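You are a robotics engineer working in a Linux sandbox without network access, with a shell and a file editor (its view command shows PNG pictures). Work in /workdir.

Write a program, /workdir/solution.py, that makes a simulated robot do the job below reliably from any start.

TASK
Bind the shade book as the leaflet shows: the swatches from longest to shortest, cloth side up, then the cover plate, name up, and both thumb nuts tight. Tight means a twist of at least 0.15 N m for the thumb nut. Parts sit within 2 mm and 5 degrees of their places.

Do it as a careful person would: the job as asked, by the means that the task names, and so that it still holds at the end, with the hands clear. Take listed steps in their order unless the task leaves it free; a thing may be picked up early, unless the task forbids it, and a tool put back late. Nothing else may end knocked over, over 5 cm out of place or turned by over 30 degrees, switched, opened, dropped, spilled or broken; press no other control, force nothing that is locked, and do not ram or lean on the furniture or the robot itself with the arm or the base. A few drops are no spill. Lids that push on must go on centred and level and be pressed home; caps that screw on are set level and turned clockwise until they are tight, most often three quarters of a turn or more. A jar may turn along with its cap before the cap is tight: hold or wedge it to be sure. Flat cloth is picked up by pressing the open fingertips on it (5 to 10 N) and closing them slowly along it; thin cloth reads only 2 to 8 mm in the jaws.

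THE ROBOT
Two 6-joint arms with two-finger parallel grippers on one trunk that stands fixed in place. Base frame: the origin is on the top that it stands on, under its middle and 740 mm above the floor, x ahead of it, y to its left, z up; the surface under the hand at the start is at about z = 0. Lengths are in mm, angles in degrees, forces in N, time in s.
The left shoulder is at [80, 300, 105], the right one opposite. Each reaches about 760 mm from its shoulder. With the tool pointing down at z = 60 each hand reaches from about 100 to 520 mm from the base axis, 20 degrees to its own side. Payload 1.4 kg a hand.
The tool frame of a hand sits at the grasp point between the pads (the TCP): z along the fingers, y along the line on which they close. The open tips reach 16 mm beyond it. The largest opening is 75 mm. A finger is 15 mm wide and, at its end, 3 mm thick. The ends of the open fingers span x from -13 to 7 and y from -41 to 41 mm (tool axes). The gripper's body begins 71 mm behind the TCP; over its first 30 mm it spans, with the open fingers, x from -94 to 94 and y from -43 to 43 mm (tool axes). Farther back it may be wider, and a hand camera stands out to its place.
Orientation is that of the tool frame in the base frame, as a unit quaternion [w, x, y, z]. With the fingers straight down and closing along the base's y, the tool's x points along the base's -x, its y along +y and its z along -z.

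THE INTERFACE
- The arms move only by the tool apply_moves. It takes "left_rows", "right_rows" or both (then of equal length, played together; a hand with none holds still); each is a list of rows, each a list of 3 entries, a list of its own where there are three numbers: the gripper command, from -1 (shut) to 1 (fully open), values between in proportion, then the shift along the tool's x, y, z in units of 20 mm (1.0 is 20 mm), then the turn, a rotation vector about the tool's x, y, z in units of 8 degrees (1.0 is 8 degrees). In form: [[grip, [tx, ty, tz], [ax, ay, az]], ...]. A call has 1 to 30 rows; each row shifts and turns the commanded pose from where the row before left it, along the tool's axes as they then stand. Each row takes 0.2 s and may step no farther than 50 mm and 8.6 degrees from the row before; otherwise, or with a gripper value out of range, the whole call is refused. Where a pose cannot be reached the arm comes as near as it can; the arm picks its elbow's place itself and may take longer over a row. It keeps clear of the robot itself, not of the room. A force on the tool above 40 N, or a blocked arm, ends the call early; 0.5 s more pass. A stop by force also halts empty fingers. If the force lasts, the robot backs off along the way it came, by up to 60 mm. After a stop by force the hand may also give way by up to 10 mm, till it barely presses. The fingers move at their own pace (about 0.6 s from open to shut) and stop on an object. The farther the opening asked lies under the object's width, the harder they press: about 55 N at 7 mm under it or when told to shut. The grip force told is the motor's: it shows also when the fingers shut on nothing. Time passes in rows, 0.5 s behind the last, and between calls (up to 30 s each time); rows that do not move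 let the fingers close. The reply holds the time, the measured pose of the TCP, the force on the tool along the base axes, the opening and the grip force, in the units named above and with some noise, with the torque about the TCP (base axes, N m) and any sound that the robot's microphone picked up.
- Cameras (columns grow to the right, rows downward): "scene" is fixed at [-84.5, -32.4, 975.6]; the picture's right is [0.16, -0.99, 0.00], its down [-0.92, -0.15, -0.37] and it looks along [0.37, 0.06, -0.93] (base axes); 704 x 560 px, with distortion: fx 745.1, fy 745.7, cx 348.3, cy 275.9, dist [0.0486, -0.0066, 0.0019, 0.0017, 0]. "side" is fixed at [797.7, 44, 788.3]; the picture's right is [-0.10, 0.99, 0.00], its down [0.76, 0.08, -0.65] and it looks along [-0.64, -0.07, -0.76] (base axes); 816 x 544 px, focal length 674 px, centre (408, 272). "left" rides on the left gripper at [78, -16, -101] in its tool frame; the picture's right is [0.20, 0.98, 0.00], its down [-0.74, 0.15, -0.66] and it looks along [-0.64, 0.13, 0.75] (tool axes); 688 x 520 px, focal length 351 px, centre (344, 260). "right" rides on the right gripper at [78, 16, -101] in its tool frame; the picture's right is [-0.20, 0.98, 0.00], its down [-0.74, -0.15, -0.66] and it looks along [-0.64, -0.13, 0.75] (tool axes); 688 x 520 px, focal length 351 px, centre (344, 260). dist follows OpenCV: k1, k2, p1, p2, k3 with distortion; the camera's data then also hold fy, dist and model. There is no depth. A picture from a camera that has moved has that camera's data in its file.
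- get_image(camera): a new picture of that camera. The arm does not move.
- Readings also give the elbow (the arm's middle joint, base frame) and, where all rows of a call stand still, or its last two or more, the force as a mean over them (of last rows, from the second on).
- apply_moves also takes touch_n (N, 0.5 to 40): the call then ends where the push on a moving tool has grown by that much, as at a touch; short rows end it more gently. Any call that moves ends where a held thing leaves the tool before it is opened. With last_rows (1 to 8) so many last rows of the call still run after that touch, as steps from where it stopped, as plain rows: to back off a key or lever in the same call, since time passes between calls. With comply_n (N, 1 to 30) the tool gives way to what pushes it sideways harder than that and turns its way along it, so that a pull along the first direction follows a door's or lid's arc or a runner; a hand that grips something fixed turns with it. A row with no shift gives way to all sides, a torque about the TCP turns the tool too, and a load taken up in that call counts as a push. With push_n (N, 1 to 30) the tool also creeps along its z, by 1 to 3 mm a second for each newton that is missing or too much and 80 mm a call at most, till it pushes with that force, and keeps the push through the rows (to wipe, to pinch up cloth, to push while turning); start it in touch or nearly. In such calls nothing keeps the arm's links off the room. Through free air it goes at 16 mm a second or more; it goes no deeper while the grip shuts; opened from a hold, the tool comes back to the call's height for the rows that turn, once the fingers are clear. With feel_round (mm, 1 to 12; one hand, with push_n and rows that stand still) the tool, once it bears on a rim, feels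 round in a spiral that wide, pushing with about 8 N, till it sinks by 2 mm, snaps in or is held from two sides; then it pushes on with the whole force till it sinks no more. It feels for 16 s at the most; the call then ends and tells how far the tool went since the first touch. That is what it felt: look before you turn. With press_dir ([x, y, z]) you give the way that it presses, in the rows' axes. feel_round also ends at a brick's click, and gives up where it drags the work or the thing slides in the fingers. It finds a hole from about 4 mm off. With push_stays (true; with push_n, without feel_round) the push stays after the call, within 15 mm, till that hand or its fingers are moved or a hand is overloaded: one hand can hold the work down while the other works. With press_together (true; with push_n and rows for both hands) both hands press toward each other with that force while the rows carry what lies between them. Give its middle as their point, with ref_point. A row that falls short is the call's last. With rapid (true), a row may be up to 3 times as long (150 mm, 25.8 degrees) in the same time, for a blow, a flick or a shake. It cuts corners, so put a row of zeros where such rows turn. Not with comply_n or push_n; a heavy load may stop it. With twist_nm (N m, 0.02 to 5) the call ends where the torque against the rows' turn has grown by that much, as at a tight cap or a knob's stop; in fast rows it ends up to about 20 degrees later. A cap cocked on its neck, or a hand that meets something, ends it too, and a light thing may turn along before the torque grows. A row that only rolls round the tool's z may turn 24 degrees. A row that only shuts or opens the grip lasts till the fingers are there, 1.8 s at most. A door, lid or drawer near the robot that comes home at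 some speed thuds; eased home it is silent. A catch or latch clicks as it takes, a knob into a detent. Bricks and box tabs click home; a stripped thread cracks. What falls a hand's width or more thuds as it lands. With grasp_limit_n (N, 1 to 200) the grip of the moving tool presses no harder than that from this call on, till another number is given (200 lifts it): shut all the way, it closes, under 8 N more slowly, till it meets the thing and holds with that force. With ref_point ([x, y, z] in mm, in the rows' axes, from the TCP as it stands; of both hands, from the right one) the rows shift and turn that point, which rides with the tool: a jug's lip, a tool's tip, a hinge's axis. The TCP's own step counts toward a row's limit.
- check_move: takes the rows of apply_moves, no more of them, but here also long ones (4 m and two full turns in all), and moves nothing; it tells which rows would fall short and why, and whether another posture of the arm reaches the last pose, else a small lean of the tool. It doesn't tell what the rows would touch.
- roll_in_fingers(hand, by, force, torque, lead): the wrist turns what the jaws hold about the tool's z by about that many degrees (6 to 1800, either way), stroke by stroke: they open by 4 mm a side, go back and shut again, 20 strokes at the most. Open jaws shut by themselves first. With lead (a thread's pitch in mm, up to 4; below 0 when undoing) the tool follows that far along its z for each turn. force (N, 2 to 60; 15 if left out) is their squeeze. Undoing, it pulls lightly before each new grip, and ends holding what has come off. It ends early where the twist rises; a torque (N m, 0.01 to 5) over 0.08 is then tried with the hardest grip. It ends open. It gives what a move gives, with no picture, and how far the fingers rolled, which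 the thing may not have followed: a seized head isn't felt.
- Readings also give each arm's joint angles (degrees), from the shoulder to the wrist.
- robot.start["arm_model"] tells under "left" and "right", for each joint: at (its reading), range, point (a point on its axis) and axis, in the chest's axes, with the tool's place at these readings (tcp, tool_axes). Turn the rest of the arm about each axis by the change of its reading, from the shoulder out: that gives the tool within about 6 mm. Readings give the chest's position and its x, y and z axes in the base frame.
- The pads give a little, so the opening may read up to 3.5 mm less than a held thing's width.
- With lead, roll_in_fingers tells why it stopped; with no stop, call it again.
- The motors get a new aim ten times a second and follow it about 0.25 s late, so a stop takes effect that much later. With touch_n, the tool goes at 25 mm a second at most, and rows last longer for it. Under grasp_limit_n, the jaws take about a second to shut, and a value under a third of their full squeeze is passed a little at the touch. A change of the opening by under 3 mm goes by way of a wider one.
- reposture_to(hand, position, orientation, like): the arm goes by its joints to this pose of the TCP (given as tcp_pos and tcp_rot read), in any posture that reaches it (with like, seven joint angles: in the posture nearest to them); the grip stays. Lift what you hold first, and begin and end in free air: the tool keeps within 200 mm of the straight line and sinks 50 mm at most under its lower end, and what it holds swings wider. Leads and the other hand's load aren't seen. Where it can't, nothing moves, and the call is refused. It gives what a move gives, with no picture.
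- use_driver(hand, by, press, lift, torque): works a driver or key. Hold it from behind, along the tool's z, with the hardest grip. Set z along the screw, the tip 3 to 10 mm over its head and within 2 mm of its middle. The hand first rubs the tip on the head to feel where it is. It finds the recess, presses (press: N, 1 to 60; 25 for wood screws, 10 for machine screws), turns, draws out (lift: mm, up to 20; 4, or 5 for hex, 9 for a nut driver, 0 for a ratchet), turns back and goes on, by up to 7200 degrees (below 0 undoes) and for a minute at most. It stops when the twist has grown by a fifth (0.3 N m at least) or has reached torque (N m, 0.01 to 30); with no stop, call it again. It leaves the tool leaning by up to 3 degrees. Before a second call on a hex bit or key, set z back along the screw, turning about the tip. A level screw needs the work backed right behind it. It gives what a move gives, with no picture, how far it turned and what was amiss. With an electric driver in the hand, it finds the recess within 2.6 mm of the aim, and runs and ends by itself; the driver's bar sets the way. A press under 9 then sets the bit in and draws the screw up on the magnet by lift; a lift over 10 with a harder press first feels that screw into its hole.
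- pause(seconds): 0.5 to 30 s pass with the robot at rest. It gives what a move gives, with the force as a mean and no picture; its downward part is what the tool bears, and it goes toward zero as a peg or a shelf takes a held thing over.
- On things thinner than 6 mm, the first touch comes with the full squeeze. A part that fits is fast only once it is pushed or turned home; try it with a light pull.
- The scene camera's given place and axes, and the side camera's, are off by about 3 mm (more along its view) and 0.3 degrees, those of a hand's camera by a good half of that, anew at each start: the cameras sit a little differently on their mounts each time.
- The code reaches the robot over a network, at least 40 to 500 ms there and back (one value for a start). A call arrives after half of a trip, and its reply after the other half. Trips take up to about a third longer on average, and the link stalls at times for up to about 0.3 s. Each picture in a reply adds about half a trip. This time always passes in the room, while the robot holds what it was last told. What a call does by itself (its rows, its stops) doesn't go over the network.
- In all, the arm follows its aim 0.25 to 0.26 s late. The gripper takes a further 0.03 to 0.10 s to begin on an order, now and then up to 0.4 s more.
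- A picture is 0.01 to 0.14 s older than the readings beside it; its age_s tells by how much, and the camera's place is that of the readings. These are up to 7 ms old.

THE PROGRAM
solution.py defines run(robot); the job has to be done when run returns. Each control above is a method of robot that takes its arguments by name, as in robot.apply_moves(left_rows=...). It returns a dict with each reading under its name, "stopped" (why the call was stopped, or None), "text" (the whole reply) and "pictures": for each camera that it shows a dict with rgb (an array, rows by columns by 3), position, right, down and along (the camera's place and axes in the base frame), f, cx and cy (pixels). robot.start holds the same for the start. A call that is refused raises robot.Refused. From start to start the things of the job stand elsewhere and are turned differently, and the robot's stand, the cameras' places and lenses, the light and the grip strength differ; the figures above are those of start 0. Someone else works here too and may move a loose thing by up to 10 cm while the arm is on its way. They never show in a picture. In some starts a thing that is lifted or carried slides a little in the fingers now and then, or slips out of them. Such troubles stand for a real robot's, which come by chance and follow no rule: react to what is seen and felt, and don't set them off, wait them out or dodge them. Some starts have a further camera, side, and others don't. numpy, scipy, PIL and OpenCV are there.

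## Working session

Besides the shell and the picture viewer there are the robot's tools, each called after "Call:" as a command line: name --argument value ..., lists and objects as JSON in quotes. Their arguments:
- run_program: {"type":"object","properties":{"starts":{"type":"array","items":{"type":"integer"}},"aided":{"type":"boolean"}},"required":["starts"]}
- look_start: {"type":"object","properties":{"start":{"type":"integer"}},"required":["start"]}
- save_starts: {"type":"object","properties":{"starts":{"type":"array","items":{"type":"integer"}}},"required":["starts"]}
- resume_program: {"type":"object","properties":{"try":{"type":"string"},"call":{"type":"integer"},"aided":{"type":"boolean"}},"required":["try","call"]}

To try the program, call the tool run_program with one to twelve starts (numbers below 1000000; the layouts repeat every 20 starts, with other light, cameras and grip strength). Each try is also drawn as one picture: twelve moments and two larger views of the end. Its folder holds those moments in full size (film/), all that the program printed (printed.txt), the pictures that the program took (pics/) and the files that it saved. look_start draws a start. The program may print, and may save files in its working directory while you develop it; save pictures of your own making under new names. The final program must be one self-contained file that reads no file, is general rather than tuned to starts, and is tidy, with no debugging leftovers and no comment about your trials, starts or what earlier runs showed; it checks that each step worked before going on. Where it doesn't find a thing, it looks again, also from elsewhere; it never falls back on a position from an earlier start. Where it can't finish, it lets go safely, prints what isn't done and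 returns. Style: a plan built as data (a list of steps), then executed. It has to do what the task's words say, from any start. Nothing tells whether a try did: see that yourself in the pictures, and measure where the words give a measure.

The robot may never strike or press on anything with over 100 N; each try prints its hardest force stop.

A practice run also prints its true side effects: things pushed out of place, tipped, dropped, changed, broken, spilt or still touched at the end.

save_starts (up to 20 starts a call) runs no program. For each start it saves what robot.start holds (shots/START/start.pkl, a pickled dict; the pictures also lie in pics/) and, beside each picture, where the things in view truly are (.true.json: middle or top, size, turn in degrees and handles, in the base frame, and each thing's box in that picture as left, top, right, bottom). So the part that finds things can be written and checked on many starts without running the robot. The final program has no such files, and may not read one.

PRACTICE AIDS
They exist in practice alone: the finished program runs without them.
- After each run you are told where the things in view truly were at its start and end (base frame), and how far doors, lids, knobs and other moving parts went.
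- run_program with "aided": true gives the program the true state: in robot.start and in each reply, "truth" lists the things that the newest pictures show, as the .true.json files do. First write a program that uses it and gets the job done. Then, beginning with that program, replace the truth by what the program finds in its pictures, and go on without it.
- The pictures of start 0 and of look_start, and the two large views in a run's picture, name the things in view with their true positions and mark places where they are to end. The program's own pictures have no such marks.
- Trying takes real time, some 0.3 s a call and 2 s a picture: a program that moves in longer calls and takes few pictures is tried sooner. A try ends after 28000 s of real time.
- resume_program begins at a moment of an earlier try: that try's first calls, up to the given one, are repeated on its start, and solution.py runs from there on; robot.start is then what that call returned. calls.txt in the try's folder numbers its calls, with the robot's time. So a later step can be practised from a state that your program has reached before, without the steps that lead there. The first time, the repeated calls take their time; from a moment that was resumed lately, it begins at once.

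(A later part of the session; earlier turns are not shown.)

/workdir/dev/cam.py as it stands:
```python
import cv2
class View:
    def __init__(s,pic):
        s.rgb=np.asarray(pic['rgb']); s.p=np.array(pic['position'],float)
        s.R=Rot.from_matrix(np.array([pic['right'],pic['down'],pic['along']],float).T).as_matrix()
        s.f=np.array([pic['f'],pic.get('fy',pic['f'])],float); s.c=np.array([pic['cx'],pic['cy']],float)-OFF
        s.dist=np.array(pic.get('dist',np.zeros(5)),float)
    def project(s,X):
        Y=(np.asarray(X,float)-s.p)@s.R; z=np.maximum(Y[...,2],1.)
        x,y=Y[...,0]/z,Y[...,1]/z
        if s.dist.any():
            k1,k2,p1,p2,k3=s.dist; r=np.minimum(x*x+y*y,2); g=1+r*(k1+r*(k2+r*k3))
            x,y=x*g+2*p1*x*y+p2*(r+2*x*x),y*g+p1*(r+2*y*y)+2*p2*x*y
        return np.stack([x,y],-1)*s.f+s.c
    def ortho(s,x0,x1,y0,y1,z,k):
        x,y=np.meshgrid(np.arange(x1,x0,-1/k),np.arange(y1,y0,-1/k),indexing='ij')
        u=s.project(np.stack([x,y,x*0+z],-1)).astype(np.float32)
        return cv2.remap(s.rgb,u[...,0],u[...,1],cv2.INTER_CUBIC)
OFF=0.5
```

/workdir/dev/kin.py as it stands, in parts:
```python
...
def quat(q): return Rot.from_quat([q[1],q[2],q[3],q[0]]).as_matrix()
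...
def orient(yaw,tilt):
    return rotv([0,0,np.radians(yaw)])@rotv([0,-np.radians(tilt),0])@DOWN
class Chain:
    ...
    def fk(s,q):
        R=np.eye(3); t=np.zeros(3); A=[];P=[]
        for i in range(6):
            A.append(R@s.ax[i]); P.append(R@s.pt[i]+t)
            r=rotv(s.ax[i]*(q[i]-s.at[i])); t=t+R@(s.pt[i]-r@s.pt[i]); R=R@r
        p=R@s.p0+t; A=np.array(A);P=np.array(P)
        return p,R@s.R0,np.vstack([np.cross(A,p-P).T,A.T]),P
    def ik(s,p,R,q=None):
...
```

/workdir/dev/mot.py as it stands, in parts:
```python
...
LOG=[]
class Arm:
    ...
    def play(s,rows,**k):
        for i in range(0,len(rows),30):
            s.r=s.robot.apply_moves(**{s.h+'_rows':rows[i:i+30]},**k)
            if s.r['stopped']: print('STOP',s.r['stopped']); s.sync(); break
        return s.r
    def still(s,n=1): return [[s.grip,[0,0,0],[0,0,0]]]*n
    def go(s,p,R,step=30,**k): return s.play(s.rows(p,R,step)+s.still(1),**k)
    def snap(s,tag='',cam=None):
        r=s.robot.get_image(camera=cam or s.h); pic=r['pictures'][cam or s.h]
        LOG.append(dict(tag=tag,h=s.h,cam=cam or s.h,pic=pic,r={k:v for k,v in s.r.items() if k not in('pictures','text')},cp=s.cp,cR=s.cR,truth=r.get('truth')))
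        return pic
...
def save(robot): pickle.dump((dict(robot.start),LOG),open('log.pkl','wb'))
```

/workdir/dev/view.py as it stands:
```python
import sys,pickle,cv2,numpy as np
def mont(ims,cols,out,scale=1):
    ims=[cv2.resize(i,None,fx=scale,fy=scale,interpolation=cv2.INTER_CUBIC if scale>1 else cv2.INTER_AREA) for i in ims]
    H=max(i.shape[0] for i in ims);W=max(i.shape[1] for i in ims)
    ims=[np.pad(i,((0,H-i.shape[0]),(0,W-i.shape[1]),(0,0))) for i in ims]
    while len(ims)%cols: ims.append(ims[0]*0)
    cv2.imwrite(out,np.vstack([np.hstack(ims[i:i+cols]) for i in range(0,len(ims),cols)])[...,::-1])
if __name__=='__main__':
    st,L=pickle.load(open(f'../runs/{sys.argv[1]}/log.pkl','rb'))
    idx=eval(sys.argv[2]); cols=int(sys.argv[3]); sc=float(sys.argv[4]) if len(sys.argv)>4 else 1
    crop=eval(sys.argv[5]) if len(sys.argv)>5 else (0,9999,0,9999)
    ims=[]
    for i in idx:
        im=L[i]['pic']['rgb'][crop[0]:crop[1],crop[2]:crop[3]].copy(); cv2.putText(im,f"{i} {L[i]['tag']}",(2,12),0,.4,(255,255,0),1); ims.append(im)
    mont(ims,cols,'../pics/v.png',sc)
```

View /workdir/pics/v.png

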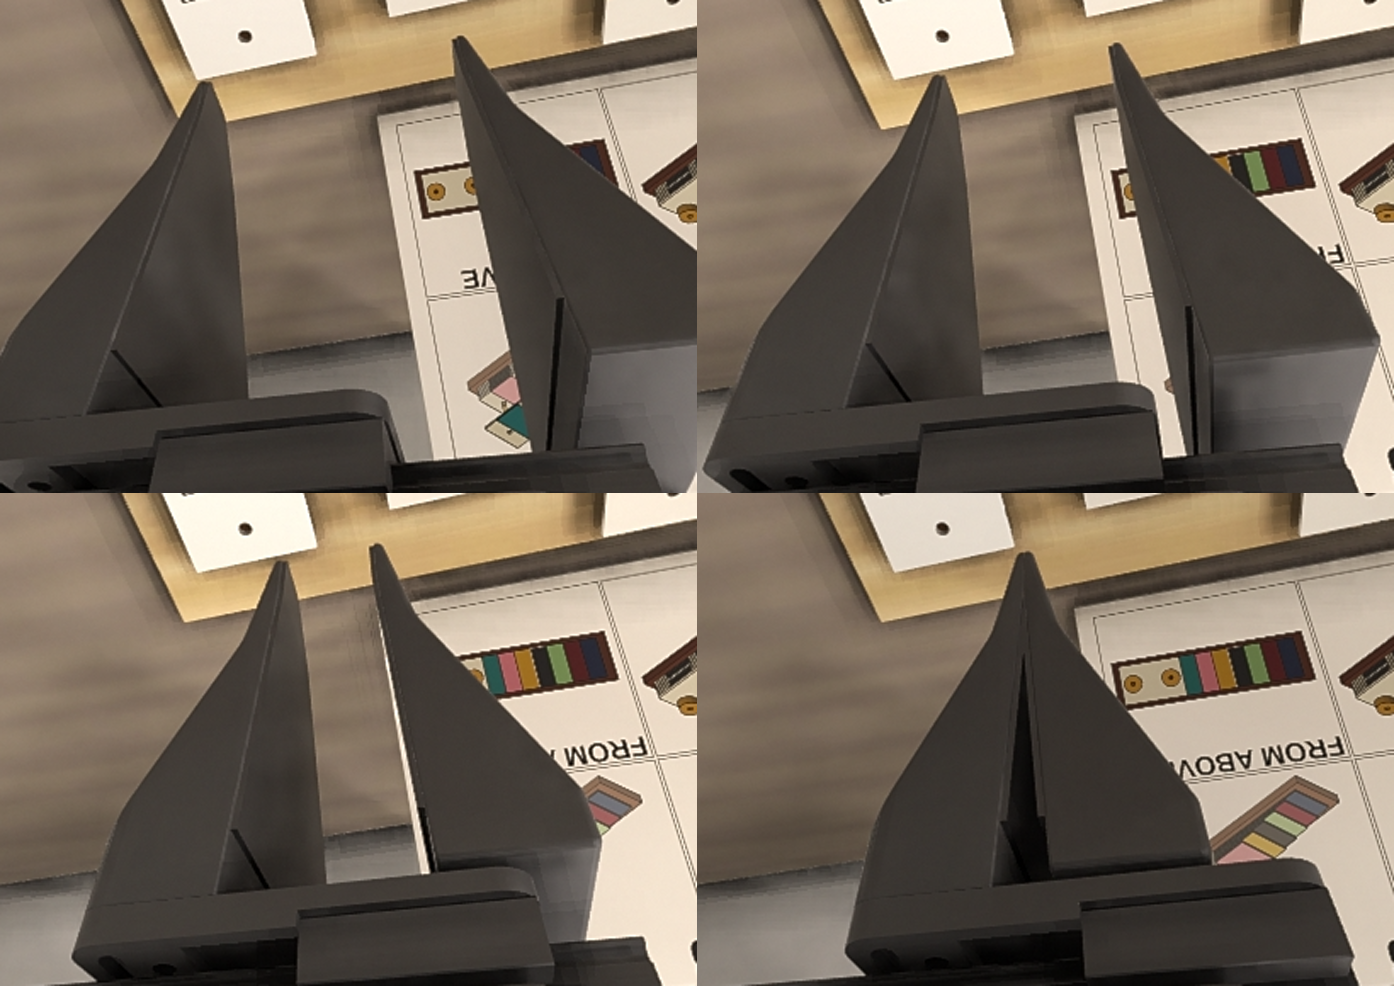

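```bash
cd /workdir/dev; cat > t4.py <<'E'
import pickle,json
exec(open('kin.py').read()); exec(open('cam.py').read())
np.set_printoptions(precision=2,suppress=True)
S={}
for s in range(20):
    d=pickle.load(open(f'../shots/{s}/start.pkl','rb'))
    T=json.load(open(f'../shots/{s}/pics/000_scene.true.json'))['things']
    for c in('scene','side'):
        v=View(d['pictures'][c]); im=cv2.blur(v.rgb.astype(np.float32),(3,3))
        def add(n,X):
            u=np.round(v.project(X)).astype(int)
            if 0<=u[0]<im.shape[1] and 0<=u[1]<im.shape[0]: S.setdefault(n,[]).append(im[u[1],u[0]])
        for t in T:
            p=np.array(t['centre']); n=t['name']
            if 'swatch' in n:
                add(n,p+[-t['size'][1]/2+15,0,1])
                if 'yellow' in n or 'pink' in n: add('white',p+[t['size'][1]/2-9,14,1])
            if 'back' in n:
                add('back',p+[-40,15,-13]);add('back',p+[20,-15,-13]); add('wood',p+[-100,-250,-23]); add('wood',p+[-120,100,-23]);add('table',p+[-200,50,-34]);add('table',p+[-200,-50,-34])
            if 'nut' in n and t['tilt']==0 and c=='scene': add('nut',p+[7,0,7])
for n,a in S.items():
    a=np.array(a); f=np.log(a+12); F=np.c_[f[:,0]-f[:,1],f[:,2]-f[:,1],f.mean(1)]
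    print(n,np.median(a,0).round(),np.median(F,0),np.percentile(F,5,0)-np.median(F,0),np.percentile(F,95,0)-np.median(F,0))
E
python3 t4.py
```

```text
blue swatch [48. 55. 81.] [-0.1   0.31  4.28] [-0.04 -0.02 -0.15] [0.06 0.05 0.12]
red swatch [109.  53.  58.] [0.64 0.1  4.4 ] [-0.65 -0.15 -0.62] [0.08 0.04 0.17]
green swatch [137. 167. 121.] [-0.19 -0.31  5.03] [-0.03 -0.03 -0.2 ] [0.04 0.04 0.09]
black swatch [62. 62. 62.] [0.01 0.   4.31] [-0.04 -0.03 -0.17] [0.04 0.04 0.21]
yellow swatch [169. 132.  53.] [ 0.24 -0.8   4.78] [-0.04 -0.04 -0.14] [0.04 0.05 0.12]
white [200. 194. 184.] [ 0.04 -0.06  5.32] [-0.04 -0.03 -0.29] [0.03 0.04 0.12]
pink swatch [174. 111. 124.] [0.41 0.11 4.99] [-0.04 -0.03 -0.12] [0.05 0.03 0.13]
teal swatch [ 51. 106. 109.] [-0.63  0.02  4.57] [-0.05 -0.02 -0.09] [0.06 0.03 0.1 ]
nut [129.  97.  38.] [ 0.26 -0.87  4.51] [-0.15 -0.15 -0.28] [0.09 0.76 0.22]
back [108.  65.  47.] [ 0.44 -0.27  4.4 ] [-0.07 -0.06 -0.19] [0.05 0.07 0.11]
wood [176. 152. 111.] [ 0.14 -0.3   5.05] [-0.05 -0.04 -0.2 ] [0.04 0.04 0.12]
table [118. 106.  94.] [ 0.1  -0.11  4.77] [-0.03 -0.04 -0.13] [0.04 0.04 0.12]
```

```bash
cd /workdir/dev; cat > vis.py <<'E'
import cv2
import numpy as np
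from scipy.spatial.transform import Rotation

def rot(v): return Rotation.from_rotvec(v).as_matrix()
def rotvec(R): return Rotation.from_matrix(R).as_rotvec()
def pose(R=np.eye(3),t=(0,0,0)):
    T=np.eye(4); T[:3,:3]=R; T[:3,3]=t; return T
def inv(T): return pose(T[:3,:3].T,-T[:3,:3].T@T[:3,3])
def carry(T,X): return np.asarray(X,float)@T[:3,:3].T+T[:3,3]
def flat(x,y,z,yaw=0.): return pose(rot([0,0,np.radians(yaw)]),(x,y,z))

COLOURS={ # log R/G, log B/G, log brightness; their spreads
 'blue':((-.10,.31,4.28),(.10,.11,.35)),'red':((.66,.10,4.45),(.14,.10,.35)),'green':((-.19,-.31,5.05),(.09,.11,.35)),
 'black':((.01,0,4.31),(.07,.07,.3)),'yellow':((.24,-.78,4.85),(.09,.17,.35)),'pink':((.39,.11,5.05),(.11,.08,.35)),
 'teal':((-.63,.02,4.6),(.16,.09,.35)),'white':((.04,-.05,5.42),(.06,.07,.22)),'back':((.44,-.27,4.5),(.13,.12,.4)),
 'wood':((.16,-.34,5.0),(.07,.12,.45)),'table':((.10,-.11,4.8),(.06,.07,.4)),'rail':((.33,-.42,4.9),(.1,.14,.45)),
 'brass':((.25,-.9,4.85),(.13,.25,.5)),'dark':((.15,-.15,3.9),(.3,.3,.6))}
CLASS={n:i for i,n in enumerate(COLOURS)}; CLASS[None]=-1
MEAN=np.array([c[0] for c in COLOURS.values()],np.float32); SPREAD=np.array([c[1] for c in COLOURS.values()],np.float32)
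def feature(rgb):
    f=np.log(rgb.astype(np.float32)+12)
    return np.stack([f[...,0]-f[...,1],f[...,2]-f[...,1],f.mean(-1)],-1)
def likeness(F,k):
    d=(((F-MEAN[k])/SPREAD[k])**2).sum(-1)
    return 1/(1+(d/6)**2)

class View:
    def __init__(s,pic):
        s.rgb=np.asarray(pic['rgb']); s.img=s.rgb.astype(np.float32)
        s.T=pose(Rotation.from_matrix(np.array([pic['right'],pic['down'],pic['along']],float).T).as_matrix(),pic['position'])
        s.f=np.array([pic['f'],pic.get('fy',pic['f'])],float); s.c=np.array([pic['cx'],pic['cy']],float)-OFF
        s.dist=np.array(pic.get('dist',np.zeros(5)),float)
        s.free=np.ones(s.rgb.shape[:2],np.uint8)
    def pix(s,Y):
        z=np.maximum(Y[...,2],1.); x,y=Y[...,0]/z,Y[...,1]/z
        if s.dist.any():
            k1,k2,p1,p2,k3=s.dist; r=np.minimum(x*x+y*y,2); g=1+r*(k1+r*(k2+r*k3))
            x,y=x*g+2*p1*x*y+p2*(r+2*x*x),y*g+p1*(r+2*y*y)+2*p2*x*y
        return np.stack([x,y],-1)*s.f+s.c
    def project(s,X): return s.pix(carry(inv(s.T),X))
    def inside(s,u,m=3):
        h,w=s.free.shape; ok=(u[...,0]>m)&(u[...,0]<w-1-m)&(u[...,1]>m)&(u[...,1]<h-1-m)
        return ok&(s.free[np.clip(u[...,1],0,h-1).astype(int),np.clip(u[...,0],0,w-1).astype(int)]>0)
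    def sample(s,u):
        u=u.astype(np.float32); return cv2.remap(s.img,u[...,0],u[...,1],cv2.INTER_LINEAR,borderMode=cv2.BORDER_REPLICATE)
    def ortho(s,x0,x1,y0,y1,z,k):
        x,y=np.meshgrid(np.arange(x1,x0,-1/k),np.arange(y1,y0,-1/k),indexing='ij')
        return s.sample(s.project(np.stack([x,y,x*0+z],-1))).astype(np.uint8)
OFF=0.5

def line(a,b,inward,cin,cout=None,step=4,top_only=False,tag=0):
    a,b=np.array(a,float),np.array(b,float); L=np.linalg.norm(b-a); n=max(1,int((L-3)/step))
    k=(1.5+(np.arange(n)+.5)*(L-3)/n)/L
    return [[*(a+(b-a)*x),*((b-a)/L),*inward,CLASS[cin],CLASS[cout],top_only,tag] for x in k]
def ring(c,r,n,cin,cout,inward=1,tag=0):
    return [[c[0]+r*np.cos(a),c[1]+r*np.sin(a),c[2],-np.sin(a),np.cos(a),0,-inward*np.cos(a),-inward*np.sin(a),0,CLASS[cin],CLASS[cout],0,tag] for a in np.arange(n)*2*np.pi/n]
def patch(x0,x1,y0,y1,z,c,step=8):
    xs=np.linspace(x0,x1,2*max(1,round((x1-x0)/step))+1)[1::2]; ys=np.linspace(y0,y1,2*max(1,round((y1-y0)/step))+1)[1::2]
    return [[x,y,z,CLASS[c]] for x in xs for y in ys]

LENGTH={'blue':238,'red':216,'green':194,'black':172,'yellow':150,'pink':128,'teal':106,'cover':84}
class Body:
    def __init__(s,name,edges,patches,boxes):
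        s.name=name; s.edges=np.array(edges,float); s.patches=np.array(patches,float); s.boxes=np.array(boxes,float); s.T=np.eye(4)
def plate(name):
    tail=42-LENGTH[name]; E=[];P=[]
    parts=[(tail,42,'white')] if name=='cover' else [(tail,-34,name),(-34,-19,'white'),(-19,19.5,name),(19.5,42,'white')]
    for i,(a,b,c) in enumerate(parts):
        for y in(-28,28): E+=line((a,y,0),(b,y,0),(0,-np.sign(y),0),c,top_only=c=='white',tag=1)
        P+=patch(a,b,-28,28,0,c)
        if i: E+=line((a,-28,0),(a,28,0),(1,0,0),c,parts[i-1][2],tag=1+i)
    E+=line((42,-28,0),(42,28,0),(-1,0,0),'white',top_only=True,tag=5)+line((tail,-28,0),(tail,28,0),(1,0,0),parts[0][2],top_only=name=='cover',tag=6)
    for x in(-26,26): E+=ring((x,0,0),3,10,'white',None,-1,tag=7+(x>0))
    return Body(name,E,P,[[tail,-28,-4 if name=='cover' else -3,42,28,0]])
def rectangle(x0,x1,y0,y1,z,c,tag,step=4):
    return (line((x0,y0,z),(x1,y0,z),(0,1,0),c,None,step,True,tag)+line((x0,y1,z),(x1,y1,z),(0,-1,0),c,None,step,True,tag+1)
        +line((x0,y0,z),(x0,y1,z),(1,0,0),c,None,step,True,tag+2)+line((x1,y0,z),(x1,y1,z),(-1,0,0),c,None,step,True,tag+3))
def back():
    return Body('back',rectangle(-211,49,-35,35,0,'back',10),patch(-211,49,-35,35,0,'back'),[[-211,-35,-10,49,35,0],[-29,-3,0,-23,3,36],[23,-3,0,29,3,36]])
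def board():
    return Body('board',rectangle(-160,160,-330,330,0,'wood',20,8),patch(-160,160,-330,330,0,'wood',12)+patch(-200,-165,-330,330,-11,'table',12)+patch(-160,160,-380,-335,-11,'table',12)+patch(-160,160,335,380,-11,'table',12),[[-160,-330,-11,160,330,0]])

def hidden(X,eye,bodies,own,grow=0.):
    out=np.zeros(len(X),bool)
    for b in bodies:
        if b.name=='board': continue
        Ti=inv(b.T); a=carry(Ti,X); d=carry(Ti,eye)-a; d[np.abs(d)<1e-6]=1e-6
        for box in (b.boxes[1:] if b is own else b.boxes):
            g=np.array([grow,grow,0]); t0=(box[:3]-g-a)/d; t1=(box[3:]+g-a)/d
            lo=np.minimum(t0,t1).max(1); hi=np.maximum(t0,t1).min(1)
            out|=(np.maximum(lo,2e-3)<np.minimum(hi,1))
    return out
def visible_edges(view,body,bodies):
    E=body.edges; eye=carry(inv(body.T),view.T[:3,3]); X=carry(body.T,E[:,:3]); Y=carry(inv(view.T),X)
    ok=(Y[:,2]>25)&view.inside(view.pix(Y))&~((E[:,11]>0)&(((eye-E[:,:3])*E[:,6:9]).sum(1)<0))
    ok[ok]=~hidden(X[ok],view.T[:3,3],bodies,body,2.)
    return E[ok]
def find_edges(view,M,E,reach):
    """Look along each model edge point's normal for the best edge; M takes the model into the camera's frame."""
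    u=view.pix(carry(M,E[:,:3])); t=view.pix(carry(M,E[:,:3]+E[:,3:6]))-u; t/=np.linalg.norm(t,axis=1)[:,None]+1e-9
    n=np.c_[-t[:,1],t[:,0]]; n*=-np.sign(((view.pix(carry(M,E[:,:3]+E[:,6:9]))-u)*n).sum(1))[:,None]
    s=np.arange(-reach-3,reach+3.01,.5); line=u[:,None]+s[None,:,None]*n[:,None]
    P=sum(view.sample(line+k*t[:,None]) for k in(-1,0,1))/3
    F=feature(P); cin,cout=E[:,9].astype(int),E[:,10].astype(int)
    g=np.linalg.norm(P[:,7:-5]-P[:,5:-7],axis=2)
    like=likeness(F[:,1:-11],cin[:,None])*np.where(cout[:,None]<0,1-.7*likeness(F[:,11:-1],cin[:,None]),likeness(F[:,11:-1],cout[:,None]))
    peak=np.zeros(g.shape,bool); peak[:,1:-1]=(g[:,1:-1]>=g[:,:-2])&(g[:,1:-1]>g[:,2:])
    s=s[6:-6]; score=np.sqrt(g)*like*peak*(1-.4*(s/reach)**2)
    k=np.clip(score.argmax(1),1,len(s)-2); i=np.arange(len(E)); a,b,c=g[i,k-1],g[i,k],g[i,k+1]
    off=s[k]+.25*np.clip((a-c)/np.minimum(a-2*b+c,-1e-3),-1,1)
    w=np.clip((b-5)/20,0,1)*np.clip(like[i,k]*2.5-.25,0,1)*peak[i,k]
    return u+off[:,None]*n,n,w
def moved(T,d,centre):
    R=rot(d[3:]); return pose(R,centre+d[:3]-R@centre)@T
def fit(view,bodies,used,target,spread,reaches=(8,4,2.5),centre=None):
    """Refine the pose of target (the view or a body) on the edges of the used bodies."""
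    T0=target.T.copy(); centre=T0[:3,3].copy() if centre is None else centre
    prior=1/np.r_[spread[:3],np.radians(spread[3:])]**2; d=np.zeros(6)
    for reach in reaches:
        parts=[]
        for b in used:
            E=visible_edges(view,b,bodies)
            if len(E): parts.append((b,E,*find_edges(view,inv(view.T)@b.T,E,reach)))
        if not parts: return dict(n=0,share=0,rms=9,cov=np.diag(1/prior),parts=[])
        U,N,W=(np.concatenate([p[i] for p in parts]) for i in(2,3,4))
        def residual(d):
            target.T=moved(T0,d,centre); Ti=inv(view.T)
            return ((np.concatenate([view.pix(carry(Ti@b.T,E[:,:3])) for b,E,*_ in parts])-U)*N).sum(1)
        h=np.array([.05]*3+[5e-4]*3); r=residual(d)
        J=np.stack([(residual(d+h*e)-r)/h[i] for i,e in enumerate(np.eye(6))],1); step=np.zeros(6)
        for scale in np.geomspace(reach/2,max(.4,reach/8),8):
            w=W/(1+((r+J@step)/scale)**2)**2/max(1,scale*2)**2
            H=J.T@(J*w[:,None])+np.diag(prior); step=-np.linalg.solve(H,J.T@(w*r)+prior*d)
        d=d+step; r=residual(d)
    good=(np.abs(r)<1)&(W>.2)
    return dict(n=int(good.sum()),share=good.mean(),rms=float(np.sqrt((r[good]**2).sum()/max(1,good.sum()))),cov=np.linalg.inv(H),parts=parts,r=r,good=good)
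def coarse(view,bodies,span=7.):
    """Turn the camera to where the model's colours agree best with the picture."""
    k=4; F=feature(cv2.resize(view.rgb,None,fx=1/k,fy=1/k,interpolation=cv2.INTER_AREA)); h,w=F.shape[:2]
    free=cv2.resize(view.free,(w,h),interpolation=cv2.INTER_NEAREST)
    maps=np.stack([np.pad((cv2.GaussianBlur(likeness(F,c),(0,0),.8)-.35)*free,1) for c in range(len(COLOURS))])
    X=[];C=[]
    for b in bodies:
        P=carry(b.T,b.patches[:,:3]); ok=~hidden(P,view.T[:3,3],bodies,b); X.append(P[ok]); C.append(b.patches[ok,3].astype(int))
    Y=carry(inv(view.T),np.concatenate(X)); C=np.concatenate(C); u=view.pix(Y)
    ok=(Y[:,2]>30)&(np.abs(u-view.c)<view.c+60).all(1); Y,C=Y[ok],C[ok]
    W=np.clip((200/Y[:,2])**2,.1,2)*np.where(C==CLASS['wood'],.7,1)
    up=view.T[2,:3]; best=(-1e9,None)
    g=np.arange(-span,span+.01,span/9)*np.pi/180*view.f[0]/k; du,dv=(a.ravel() for a in np.meshgrid(g,g))
    for rise in(-8,0,8):
        for roll in np.radians(np.linspace(-span,span,7)*.8):
            R=rot([0,0,roll]); u=view.pix((Y-rise*up)@R)/k+1
            sc=(maps[C,np.clip(u[:,1]+dv[:,None],0,h+1).astype(int),np.clip(u[:,0]+du[:,None],0,w+1).astype(int)]*W).sum(1); i=sc.argmax()
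            if sc[i]>best[0]: best=(sc[i],pose(R@rot(np.array([dv[i],-du[i],0])*k/view.f[0]),rise*up))
    view.T=view.T@best[1]
def mask_gripper(view,hand,gap,tool):
    sg=1 if hand=='right' else -1
    for s in(-1,1):
        y=gap/2
        P=[(10,-1,16),(10,4,16),(-8,-1,19),(-8,4,19),(-16,-1,4),(-42,-1,-70),(0,-1,-40),(0,20,-40),(-12,-1,-72),(-12,34,-72),(-6,34,-52),(5,8,-8),(-42,34,-70)]
        u=view.project(carry(tool,[(a,s*(y+b),c) for a,b,c in P]))
        cv2.fillConvexPoly(view.free,cv2.convexHull(np.round(u).astype(np.int32)),0)
    view.free[395:]=0
    view.free[:]=cv2.erode(view.free,np.ones((7,7),np.uint8))
def draw(view,res,k=1):
    im=cv2.resize(view.rgb,None,fx=k,fy=k,interpolation=cv2.INTER_CUBIC); m=cv2.resize(view.free,None,fx=k,fy=k,interpolation=cv2.INTER_NEAREST); im[m==0,2]=160
    for R in res if isinstance(res,list) else [res]:
      i=0
      for b,E,U,N,W in R['parts']:
        for u in view.project(carry(b.T,E[:,:3])):
            cv2.circle(im,tuple(int(x) for x in np.round(((u+.5)*k-.5)*16)),16,(0,255,0) if R['good'][i] else (255,0,0),-1,cv2.LINE_AA,4); i+=1
    return im
E
cat > t5.py <<'E'
import pickle,time,sys
from vis import *
from kin import quat
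from view import mont
np.set_printoptions(precision=2,suppress=True,linewidth=200)
def world(truth):
    B=[]
    for t in truth:
        n=t['name']; c=t['centre']
        if 'swatch' in n or 'cover' in n:
            b=plate(n.split()[0]); b.T=flat(c[0]+t['size'][1]/2-42,c[1],t['foot_top_z'][1])
        elif 'back' in n: b=back(); b.T=flat(c[0]+81,c[1],21)
        elif 'board' in n: b=board(); b.T=flat(c[0],c[1],11)
        else: continue
        B.append(b)
    return B
if __name__=='__main__':
  out={};TAG={}
  for run in sys.argv[1:]:
    st,L=pickle.load(open(f'../runs/{run}/log.pkl','rb')); B=world(st['truth']); ims=[]; out[run]=[]
    for i,l in enumerate(L):
        h=l['h']; v=View(l['pic']); T0=v.T.copy(); tool=pose(quat(l['r'][h+'_tcp_rot']),l['r'][h+'_tcp_pos'])
        mask_gripper(v,h,l['r'][h+'_finger_gap'],tool); t=time.time()
        coarse(v,B); fit(v,B,B,v,[10,10,10,4,4,4],(12,8,5)); res=fit(v,B,[b for b in B if b.name in LENGTH],v,[10,10,10,4,4,4],(4,2.5,2.5))
        D=v.T@inv(T0); print(i,h[0],res['n'],round(res['share'],2),round(res['rms'],2),carry(D,tool[:3,3])-tool[:3,3],np.degrees(rotvec(D[:3,:3])),round(time.time()-t,2))
        out[run].append((h,T0,v.T,l['r'],tool,res['n']))
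        for b in B:
            E=visible_edges(v,b,B)
            if len(E):
                M=inv(v.T)@b.T; U,N,W=find_edges(v,M,E,4); u=v.pix(carry(M,E[:,:3])); r=((U-u)*N).sum(1); sc=((v.pix(carry(M,E[:,:3]-E[:,6:9]))-u)*N).sum(1); sz=((v.pix(carry(M,E[:,:3]+[0,0,1]))-u)*N).sum(1)
                for e,a,w,s,z in zip(E,r,W,sc,sz):
                    if w>.5: TAG.setdefault(int(e[12]),[]).append((a,s,z))
        if i in(0,3,14,40): ims.append(draw(v,res))
  mont(ims,2,'../pics/v.png'); pickle.dump(out,open('pnp.pkl','wb'))
  from scipy.optimize import least_squares
  for k in sorted(TAG):
    a=np.array(TAG[k]); x=least_squares(lambda x:a[:,1]*x[0]+x[1]-a[:,0],[0,0],loss='cauchy',f_scale=.3).x;  y=least_squares(lambda x:a[:,1]*x[0]+a[:,2]*x[1]-a[:,0],[0,0],loss='cauchy',f_scale=.3).x
    print(k,len(a),'outward mm, px',x,'out, z',y,np.median(a[:,0]).round(2))
E
python3 t5.py 004_start0 004_start4 | awk 'NR<=52 || NR>104'
```

```text
0 r 308 0.93 0.37 [-2.68  0.87 -1.39] [ 0.65  0.49 -0.14] 0.52
1 r 256 0.99 0.38 [-3.68  2.56 -1.39] [ 0.62  0.62 -0.11] 0.29
2 r 355 0.93 0.35 [-1.34  1.09 -1.47] [ 0.58  0.84 -0.37] 0.39
3 r 331 0.99 0.35 [-3.59  2.89  0.13] [ 0.79  0.06 -0.27] 0.48
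4 r 536 0.86 0.44 [-3.56 -1.15 -2.01] [ 0.3   0.62 -0.3 ] 0.83
5 r 300 0.99 0.32 [-4.38  2.57  0.37] [ 0.9   0.19 -0.08] 0.42
6 r 391 0.95 0.4 [-2.99 -0.35 -0.41] [ 0.76  0.77 -0.32] 0.44
7 r 595 0.97 0.36 [-3.54 -0.19 -0.73] [ 0.51  0.39 -0.67] 0.77
8 r 402 0.91 0.42 [-3.83  1.56  0.01] [ 0.74  0.55 -0.15] 0.44
9 r 307 0.97 0.38 [-1.77  0.68 -1.02] [ 0.72  0.82 -0.3 ] 0.38
10 r 358 0.94 0.4 [-2.75  2.72 -0.35] [ 0.54  0.36 -0.28] 0.34
11 r 424 0.96 0.38 [-1.22  1.25 -0.16] [ 0.37  0.2  -0.85] 0.71
12 r 475 0.91 0.44 [-2.92 -0.2  -0.28] [ 0.57  0.69 -0.7 ] 0.75
13 r 399 0.86 0.39 [-2.22  1.49  0.04] [ 0.52  0.53 -0.36] 0.51
14 r 244 0.87 0.39 [-2.5  -0.42 -2.07] [ 0.45  1.   -0.35] 0.41
15 r 282 0.9 0.41 [-4.39  1.4  -1.1 ] [ 0.63  0.88 -0.1 ] 0.39
16 r 262 0.88 0.39 [-4.53  1.65 -2.06] [ 0.47  0.95 -0.15] 0.34
17 r 248 0.88 0.42 [-2.16 -0.6  -1.51] [ 0.59  0.85 -0.25] 0.28
18 r 250 0.89 0.4 [-2.26 -0.45 -1.57] [ 0.63  0.87 -0.24] 0.31
19 r 253 0.88 0.41 [-2.46 -0.45 -1.4 ] [ 0.54  0.87 -0.32] 0.32
20 r 266 0.9 0.43 [-2.45 -0.33 -1.48] [ 0.63  0.86 -0.27] 0.44
21 r 245 0.87 0.38 [-2.15 -0.28 -2.15] [ 0.45  0.99 -0.38] 0.32
22 r 244 0.87 0.4 [-2.59 -0.33 -2.26] [ 0.49  0.93 -0.36] 0.37
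23 r 251 0.86 0.39 [-4.16  1.23 -1.98] [ 0.35  0.84 -0.12] 0.33
24 r 268 0.91 0.43 [-4.12  0.93 -1.53] [ 0.53  0.74 -0.03] 0.38
25 r 256 0.87 0.39 [-4.05  0.99 -1.46] [ 0.5   0.74 -0.16] 0.39
26 l 316 0.93 0.33 [-3.61  0.59 -0.36] [0.03 0.18 1.02] 0.34
27 l 421 0.94 0.37 [-2.93  1.06 -0.98] [0.41 0.04 1.15] 0.43
28 l 367 0.92 0.39 [-4.23  1.08 -0.66] [0.6  0.03 0.91] 0.39
29 l 392 0.92 0.39 [-5.37  2.86 -1.16] [0.37 0.42 0.91] 0.39
30 l 250 0.96 0.36 [-4.54 -1.   -1.16] [-0.16  0.41  0.67] 0.27
31 l 313 0.87 0.31 [-2.82  2.2  -1.92] [0.42 0.03 0.97] 0.37
32 l 446 0.93 0.36 [-1.77  2.15 -1.49] [ 0.83 -0.14  1.16] 0.71
33 l 475 0.94 0.36 [-5.23  3.71 -1.92] [0.61 0.12 0.81] 0.74
34 l 394 0.9 0.33 [-3.82  5.73 -2.53] [0.71 0.13 0.96] 0.35
35 l 342 0.92 0.36 [-3.3  -0.08  0.25] [0.34 0.14 0.96] 0.33
36 l 535 0.95 0.4 [-3.44  2.59 -0.63] [ 0.57 -0.01  1.11] 0.67
37 l 436 0.86 0.33 [-5.03  2.56 -0.6 ] [ 0.5  -0.03  0.93] 0.76
38 l 422 0.94 0.38 [-3.57  2.56 -0.31] [0.42 0.19 1.09] 0.4
39 l 418 0.92 0.35 [-3.89 -0.63 -0.6 ] [0.24 0.2  0.8 ] 0.49
40 l 282 0.88 0.38 [-3.3   3.66 -2.45] [0.74 0.39 1.06] 0.41
41 l 305 0.89 0.38 [-4.82  1.61 -1.9 ] [0.61 0.25 0.84] 0.38
42 l 268 0.84 0.33 [-3.19  4.03 -1.47] [0.62 0.22 1.07] 0.37
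43 l 284 0.88 0.37 [-4.79  1.73 -2.21] [0.7  0.27 0.85] 0.4
44 l 285 0.88 0.37 [-4.86  1.76 -2.29] [0.71 0.26 0.84] 0.39
45 l 293 0.91 0.4 [-4.68  1.99 -2.42] [0.7  0.24 0.83] 0.37
46 l 280 0.86 0.34 [-4.48  2.06 -2.32] [0.75 0.15 0.88] 0.38
47 l 276 0.86 0.36 [-3.46  3.47 -2.31] [0.71 0.32 1.09] 0.35
48 l 279 0.86 0.34 [-2.94  3.51 -2.25] [0.78 0.21 1.21] 0.37
49 l 278 0.86 0.35 [-3.3   3.34 -1.9 ] [0.58 0.29 1.13] 0.38
50 l 281 0.87 0.35 [-4.59  2.32 -1.53] [0.66 0.13 0.85] 0.3
51 l 286 0.87 0.35 [-4.82  1.98 -1.58] [0.61 0.25 0.76] 0.29
1 14380 outward mm, px [ 0.08 -0.02] out, z [ 0.09 -0.07] 0.13
2 3234 outward mm, px [-0.2   0.45] out, z [-0.15 -0.29] 0.13
3 3624 outward mm, px [ 0.9  -0.49] out, z [0.83 0.31] 0.73
4 4269 outward mm, px [-0.5   0.31] out, z [-0.43 -0.19] -0.24
5 4838 outward mm, px [-0.    0.07] out, z [ 0.1  -0.04] 0.05
6 962 outward mm, px [-0.05  0.08] out, z [-0.01  0.01] -0.02
7 2875 outward mm, px [-0.03  0.35] out, z [0.22 0.14] 0.31
8 3526 outward mm, px [-0.05  0.42] out, z [ 0.3  -0.05] 0.39
10 2003 outward mm, px [-0.22  0.43] out, z [-0.2   0.85] 0.09
11 1056 outward mm, px [-0.32  0.56] out, z [-0.27  0.81] 0.02
13 1093 outward mm, px [-0.17  1.22] out, z [-1.25  1.9 ] 1.05
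20 239 outward mm, px [-0.08 -0.23] out, z [-0.11 -0.2 ] -0.29
21 370 outward mm, px [-0.16 -0.  ] out, z [-0.21  0.05] -0.16
22 9 outward mm, px [ 0.87 -3.53] out, z [-2.31 13.85] -1.08
23 3913 outward mm, px [-1.09  0.38] out, z [-0.64  0.03] -0.45
```

View /workdir/pics/v.png

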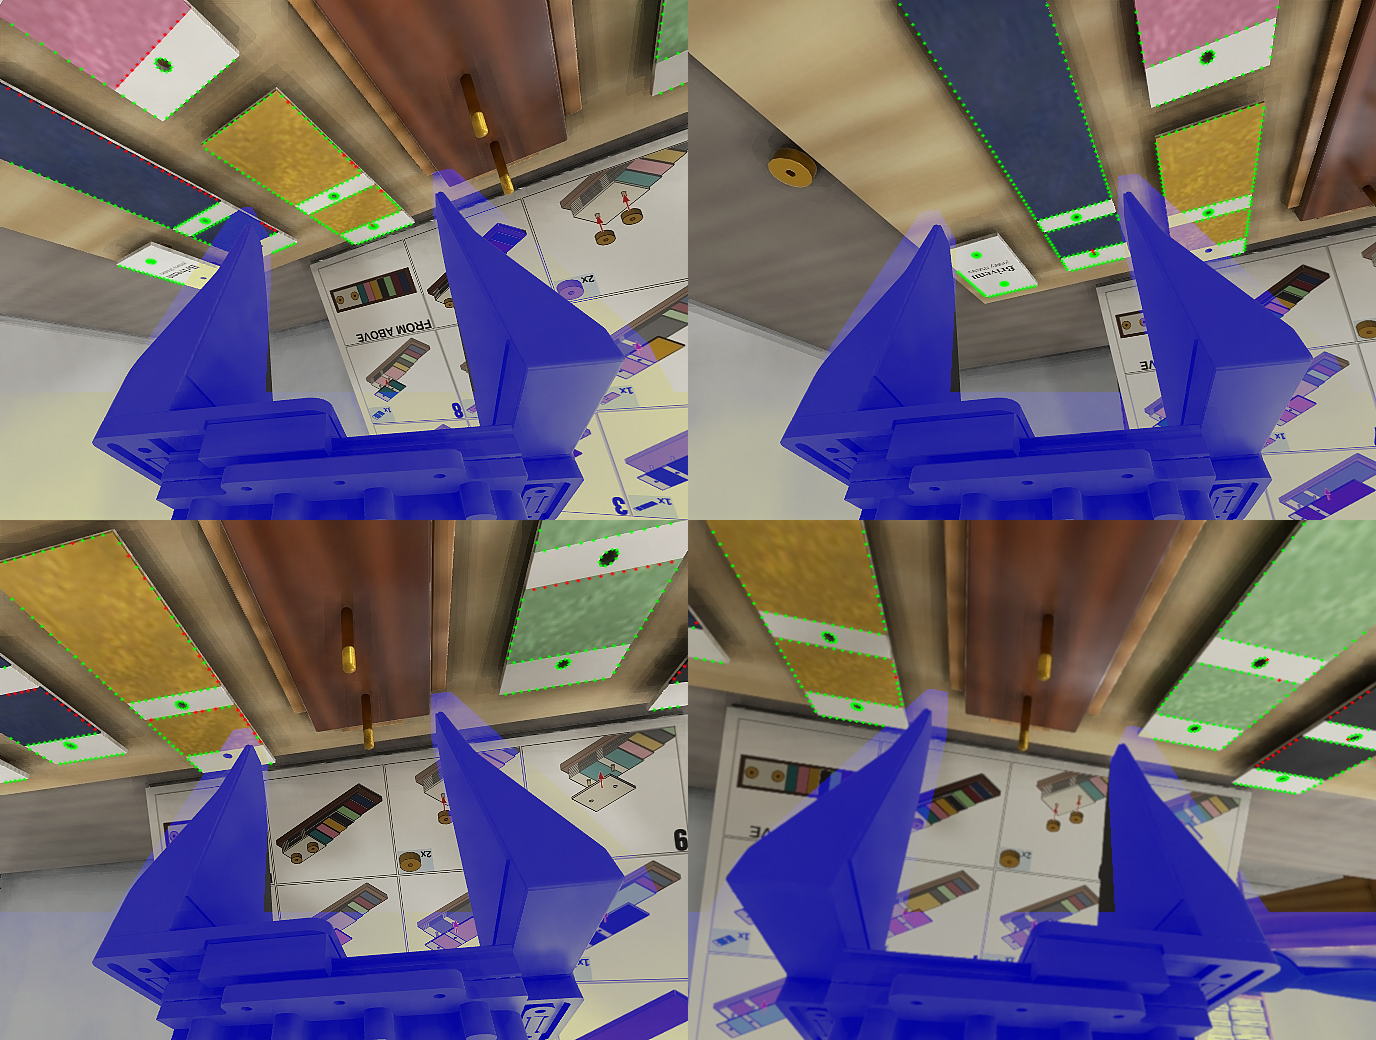

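```bash
cd /workdir/dev; sed -i "s/(-34,-19,'white'),(-19,19.5,name),(19.5,42,'white')/(-34,-20,'white'),(-20,20,name),(20,42,'white')/; s/ring((x,0,0),3,10/ring((x,0,0),2.85,10/" vis.py; sed -i 's/c\[1\],21)/c[1],22)/' t5.py; python3 t5.py 004_start0 004_start4 | awk '(NR>52 && NR%4==0) || NR>104'
cat > t6.py <<'E'
import pickle
from vis import *
from kin import Chain
np.set_printoptions(precision=2,suppress=True,linewidth=200)
out=pickle.load(open('pnp.pkl','rb'))
for run,rows in out.items():
    st,L=pickle.load(open(f'../runs/{run}/log.pkl','rb'))
    for h in('right','left'):
        ch=Chain(st['arm_model'][h],np.array(st['chest position'])); print(run,h); D=[]
        for hh,T0,T1,r,tool,n in rows:
            if hh!=h: continue
            q=np.radians(r[h+'_joint angles'])[[0,1,3,4,5,6]]; p,R,J,_=ch.fk(q); E=T1@inv(T0)
            e=np.r_[carry(E,tool[:3,3])-tool[:3,3],rotvec(E[:3,:3])]
            D.append(np.degrees(np.linalg.solve(J,e)))
        D=np.array(D); print('mean',D.mean(0),'std',D.std(0)); print((D[14:]-D[14:].mean(0)).T)
E
python3 t6.py
```

```text
3 r 343 0.99 0.21 [-4.37 -1.17  0.46] [-0.77  1.32 -1.08] 0.3
7 r 572 0.96 0.22 [-3.51 -6.91 -0.34] [-1.39  1.06 -1.42] 0.49
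11 r 414 0.98 0.33 [-2.46 -4.08  0.47] [-1.57  0.95 -1.24] 0.6
15 r 280 0.9 0.25 [-4.9  -3.67 -2.21] [-1.34  1.02 -0.89] 0.31
19 r 253 0.9 0.27 [-3.15 -6.06 -2.39] [-1.32  0.98 -1.09] 0.31
23 r 257 0.9 0.26 [-4.53 -4.15 -3.1 ] [-1.58  1.1  -0.9 ] 0.34
27 l 406 0.93 0.4 [-4.79 -2.47  1.39] [-1.33 -1.72 -0.18] 0.46
31 l 306 0.9 0.4 [-4.77 -2.63  1.09] [-1.45 -1.37 -0.22] 0.31
35 l 337 0.9 0.39 [-3.16  0.23  1.74] [-0.88 -2.16 -0.37] 0.4
39 l 434 0.94 0.42 [-4.85 -2.56  2.53] [-1.2  -1.83 -0.46] 0.46
43 l 304 0.93 0.38 [-5.97 -2.77  0.37] [-1.21 -1.19 -0.34] 0.37
47 l 300 0.94 0.39 [-4.14 -0.98  0.59] [-1.23 -1.18 -0.08] 0.29
51 l 306 0.91 0.37 [-6.2  -2.39  1.43] [-1.32 -1.28 -0.58] 0.35
1 14720 outward mm, px [ 0.09 -0.03] out, z [ 0.11 -0.09] 0.13
2 3236 outward mm, px [-0.09  0.33] out, z [-0.05 -0.21] 0.18
3 3582 outward mm, px [ 0.03 -0.62] out, z [-0.08  0.36] -0.57
4 4282 outward mm, px [-0.02  0.26] out, z [ 0.04 -0.16] 0.23
5 4835 outward mm, px [0.01 0.14] out, z [0.08 0.05] 0.13
6 962 outward mm, px [-0.04  0.08] out, z [-0.01 -0.01] -0.01
7 2879 outward mm, px [-0.15  0.33] out, z [0.06 0.08] 0.12
8 3534 outward mm, px [-0.15  0.37] out, z [0.15 0.01] 0.21
10 2029 outward mm, px [-0.28 -0.06] out, z [-0.31  0.  ] -0.49
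11 1037 outward mm, px [-0.47  0.28] out, z [-0.29 -0.07] -0.45
13 1095 outward mm, px [-0.65  0.57] out, z [-1.13  0.87] -0.04
20 239 outward mm, px [-0.06 -0.22] out, z [-0.1  -0.18] -0.26
21 371 outward mm, px [-0.2   0.07] out, z [-0.18  0.04] -0.14
22 9 outward mm, px [ 1.84 -6.29] out, z [-3.97 25.67] -1.11
23 3901 outward mm, px [-0.63  0.18] out, z [-0.34 -0.05] -0.32
004_start0 right
mean [ 0.1  -0.34  0.7  -0.24 -0.71  0.6 ] std [0.21 0.23 0.34 0.21 0.19 0.21]
[[-0.21  0.32  0.17 -0.17 -0.18 -0.16 -0.   -0.23 -0.19  0.17  0.33  0.17]
 [ 0.16 -0.05  0.21 -0.21 -0.15 -0.12 -0.1   0.24  0.1   0.22 -0.16 -0.15]
 [-0.2   0.04 -0.27  0.25  0.17  0.08  0.18 -0.3  -0.06 -0.33  0.29  0.16]
 [ 0.19 -0.07  0.22 -0.2  -0.15 -0.04 -0.19  0.2   0.05  0.3  -0.24 -0.08]
 [-0.17  0.2  -0.11 -0.06 -0.12 -0.08  0.19 -0.18 -0.15  0.01  0.38  0.09]
 [-0.1   0.26  0.1  -0.18 -0.16 -0.1   0.11 -0.1  -0.06  0.03  0.17  0.04]]
004_start0 left
mean [ 0.34 -0.59  0.96  0.26  0.66  1.17] std [0.16 0.21 0.25 0.08 0.16 0.14]
[[-0.23  0.18 -0.24  0.15  0.16  0.12  0.14 -0.18 -0.17 -0.18  0.13  0.13]
 [ 0.03 -0.02 -0.1   0.06  0.07  0.03  0.06  0.03  0.08 -0.02 -0.12 -0.11]
 [ 0.07 -0.02 -0.03 -0.04 -0.04  0.06 -0.    0.02 -0.03 -0.04  0.04  0.01]
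 [-0.05  0.    0.07  0.02  0.03 -0.1  -0.02 -0.   -0.    0.02  0.    0.01]
 [-0.08 -0.02 -0.02 -0.02 -0.01 -0.02  0.09 -0.05  0.11 -0.06  0.11 -0.04]
 [-0.11  0.08 -0.11  0.06  0.07 -0.02  0.07 -0.02  0.06  0.   -0.01 -0.07]]
004_start4 right
mean [-0.02  0.47 -0.51  1.93  0.6   0.96] std [0.2  0.29 0.46 0.2  0.14 0.14]
[[-0.18  0.25  0.18 -0.12 -0.12 -0.14 -0.14 -0.19 -0.19  0.2   0.25  0.2 ]
 [ 0.19 -0.08  0.2  -0.12 -0.17 -0.18 -0.19  0.12  0.09  0.19 -0.09  0.04]
 [-0.17  0.03 -0.15  0.08  0.13  0.25  0.2  -0.11 -0.08 -0.14  0.03 -0.08]
 [ 0.12 -0.    0.08 -0.08  0.02 -0.21 -0.18  0.11  0.03  0.12 -0.06  0.07]
 [-0.07  0.03 -0.03  0.01 -0.01  0.   -0.09 -0.11 -0.08  0.1   0.14  0.11]
 [-0.03  0.1   0.07 -0.05 -0.05 -0.1  -0.03 -0.03 -0.15  0.06  0.03  0.17]]
004_start4 left
mean [ 0.54 -2.88  4.1  -3.08  0.02  0.27] std [0.23 0.23 1.07 0.7  0.21 0.26]
[[-0.19  0.17 -0.23  0.15  0.14  0.14  0.17 -0.19 -0.2  -0.23  0.16  0.12]
 [ 0.13 -0.22  0.04  0.01  0.11  0.04  0.1   0.01  0.01 -0.04  0.01 -0.19]
 [-0.05  0.24 -0.24  0.1  -0.09  0.07 -0.07  0.04  0.06 -0.05 -0.16  0.16]
 [ 0.04 -0.18  0.12 -0.06  0.13 -0.05  0.15 -0.04  0.02 -0.01  0.04 -0.13]
 [-0.07 -0.01 -0.07 -0.01 -0.01 -0.04  0.25 -0.07  0.09 -0.12  0.15 -0.08]
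 [-0.1   0.08 -0.1   0.05  0.05  0.05  0.07 -0.01  0.1   0.    0.02 -0.21]]
```

```bash
cd /workdir/dev; cat > e3.py <<'E'
def run(robot):
    import sys; sys.stdout=open('out.txt','w')
    a=Arm(robot,'right'); b=Arm(robot,'left')
    a.go([330,-30,120],orient(0,0)); a.grip=-1; a.play(a.still(3))
    b.go([330,150,130],orient(-45,30)); b.go([330,75,115],orient(-85,42)); b.snap('side'); LOG[-1]['r']=b.r; b.snap('scene','side')
    b.go([330,250,130],orient(0,10))
    a.grip=1
    a.go([400,-20,95],orient(0,24))
    q0,_=a.chain.ik(a.cp,a.cR); D=[]
    for j in range(6):
        amp=[1.2,3,2.5,2,2,2][j]; n=12
        for x in np.r_[np.arange(1,n+1),np.arange(n-1,-n-1,-1),np.arange(-n+1,n//2+2),0]*amp/n:
            q=q0.copy(); q[j]+=np.radians(x); p,R,_,_=a.chain.fk(q); a.play(a.rows(p,R))
            D.append((j,x,a.pose()[0],a.q(),a.r['right_ft_force'],a.r['right_ft_torque'],np.degrees(q)))
    LOG.append(D)
    save(robot); sys.stdout.flush()
E
cat kin.py mot.py e3.py > ../solution.py
```

```text
(no output)
```

Call:
run_program --starts '[4]'

```text
start 4: the program ran to its end; ended at 324 s after 344 calls; force stops 0; side effects: none; picture: runs/005_start4/film.png
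truly, at the start (base frame, mm): blue swatch middle [337.0, -210.0, 22.0], turned -90.0 degrees; red swatch middle [348.0, 260.0, 22.0], turned -90.0 degrees; green swatch middle [359.0, 80.0, 22.0], turned -90.0 degrees; black swatch middle [405.0, 170.0, 22.0], turned -90.0 degrees; yellow swatch middle [416.0, -120.0, 22.0], turned -90.0 degrees; pink swatch middle [256.0, -120.0, 22.0], turned -90.0 degrees; teal swatch middle [247.0, 170.0, 22.0], turned -90.0 degrees; cover plate middle [424.0, -300.0, 22.0], turned -90.0 degrees; thumb nut middle [182.0, -365.0, 7.0], turned -58.0 degrees; thumb nut middle [279.0, -370.0, 7.0], turned -141.0 degrees; shade book back middle [335.0, -20.0, 34.0], turned -90.0 degrees; shade book board middle [340.0, -20.0, 10.0], turned -90.0 degrees; shade book leaflet middle [623.0, -19.0, 133.0], turned -90.0 degrees
truly, at the end (base frame, mm): blue swatch middle [337.0, -210.0, 22.0], turned -90.0 degrees; red swatch middle [348.0, 260.0, 22.0], turned -90.0 degrees; green swatch middle [359.0, 80.0, 22.0], turned -90.0 degrees; black swatch middle [405.0, 170.0, 22.0], turned -90.0 degrees; yellow swatch middle [416.0, -120.0, 22.0], turned -90.0 degrees; pink swatch middle [256.0, -120.0, 22.0], turned -90.0 degrees; teal swatch middle [247.0, 170.0, 22.0], turned -90.0 degrees; cover plate middle [424.0, -300.0, 22.0], turned -90.0 degrees; thumb nut middle [182.0, -365.0, 7.0], turned -58.0 degrees; thumb nut middle [279.0, -370.0, 7.0], turned -141.0 degrees; shade book back middle [335.0, -20.0, 34.0], turned -90.0 degrees; shade book board middle [340.0, -20.0, 10.0], turned -90.0 degrees; shade book leaflet middle [623.0, -19.0, 133.0], turned -90.0 degrees
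```

```bash
cd /workdir/dev; python3 -c "import matplotlib; print(matplotlib.__version__)"; cat ../runs/005_start4/out.txt; cat > t7.py <<'E'
import pickle
from vis import *
from kin import quat
np.set_printoptions(precision=2,suppress=True,linewidth=220)
st,L=pickle.load(open('../runs/005_start4/log.pkl','rb')); D=L[-1]
im=np.full((600,1500,3),255,np.uint8)
for j in range(6):
    d=[x for x in D if x[0]==j]; c=np.array([x[6][j] for x in d]); q=np.array([x[3][j] for x in d])
    o=np.array([250+500*(j%3),150+300*(j//3)]); P=np.c_[(c-c[-1])*70,-(q-c[-1])*70]+o
    for k in range(-3,4): cv2.line(im,(o[0]+70*k,o[1]-140),(o[0]+70*k,o[1]+140),(220,220,220)); 
    for k in range(-2,3): cv2.line(im,(o[0]-210,o[1]+70*k),(o[0]+210,o[1]+70*k),(220,220,220) if k else (100,100,100))
    cv2.polylines(im,[P.astype(np.int32)],False,(255,0,0))
    for p in P: cv2.circle(im,tuple(int(x) for x in p),2,(0,0,255),-1)
l=L[0]; v=View(l['pic']); r=l['r']; T=pose(quat(r['right_tcp_rot']),r['right_tcp_pos'])
x,z=np.meshgrid(np.arange(-130,130,.25),np.arange(-140,35,.25)); o=v.sample(v.project(carry(T,np.stack([x,x*0+3,z],-1)))).astype(np.uint8)
o=np.clip(o*1.5,0,255).astype(np.uint8)
for k in range(-120,130,10):
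    for m in range(-140,35,10): cv2.circle(o,((k+130)*4,(m+140)*4),1 if (k,m)!=(0,0) else 4,(255,0,0),-1)
cv2.imwrite('../pics/v.png',np.vstack([im,np.pad(o[...,::-1],((0,0),(0,1500-o.shape[1]),(0,0)))]))
E
python3 t7.py
```

```text
Traceback (most recent call last):
  File "<string>", line 1, in <module>
    import matplotlib; print(matplotlib.__version__)
    ^^^^^^^^^^^^^^^^^
ModuleNotFoundError: No module named 'matplotlib'
```

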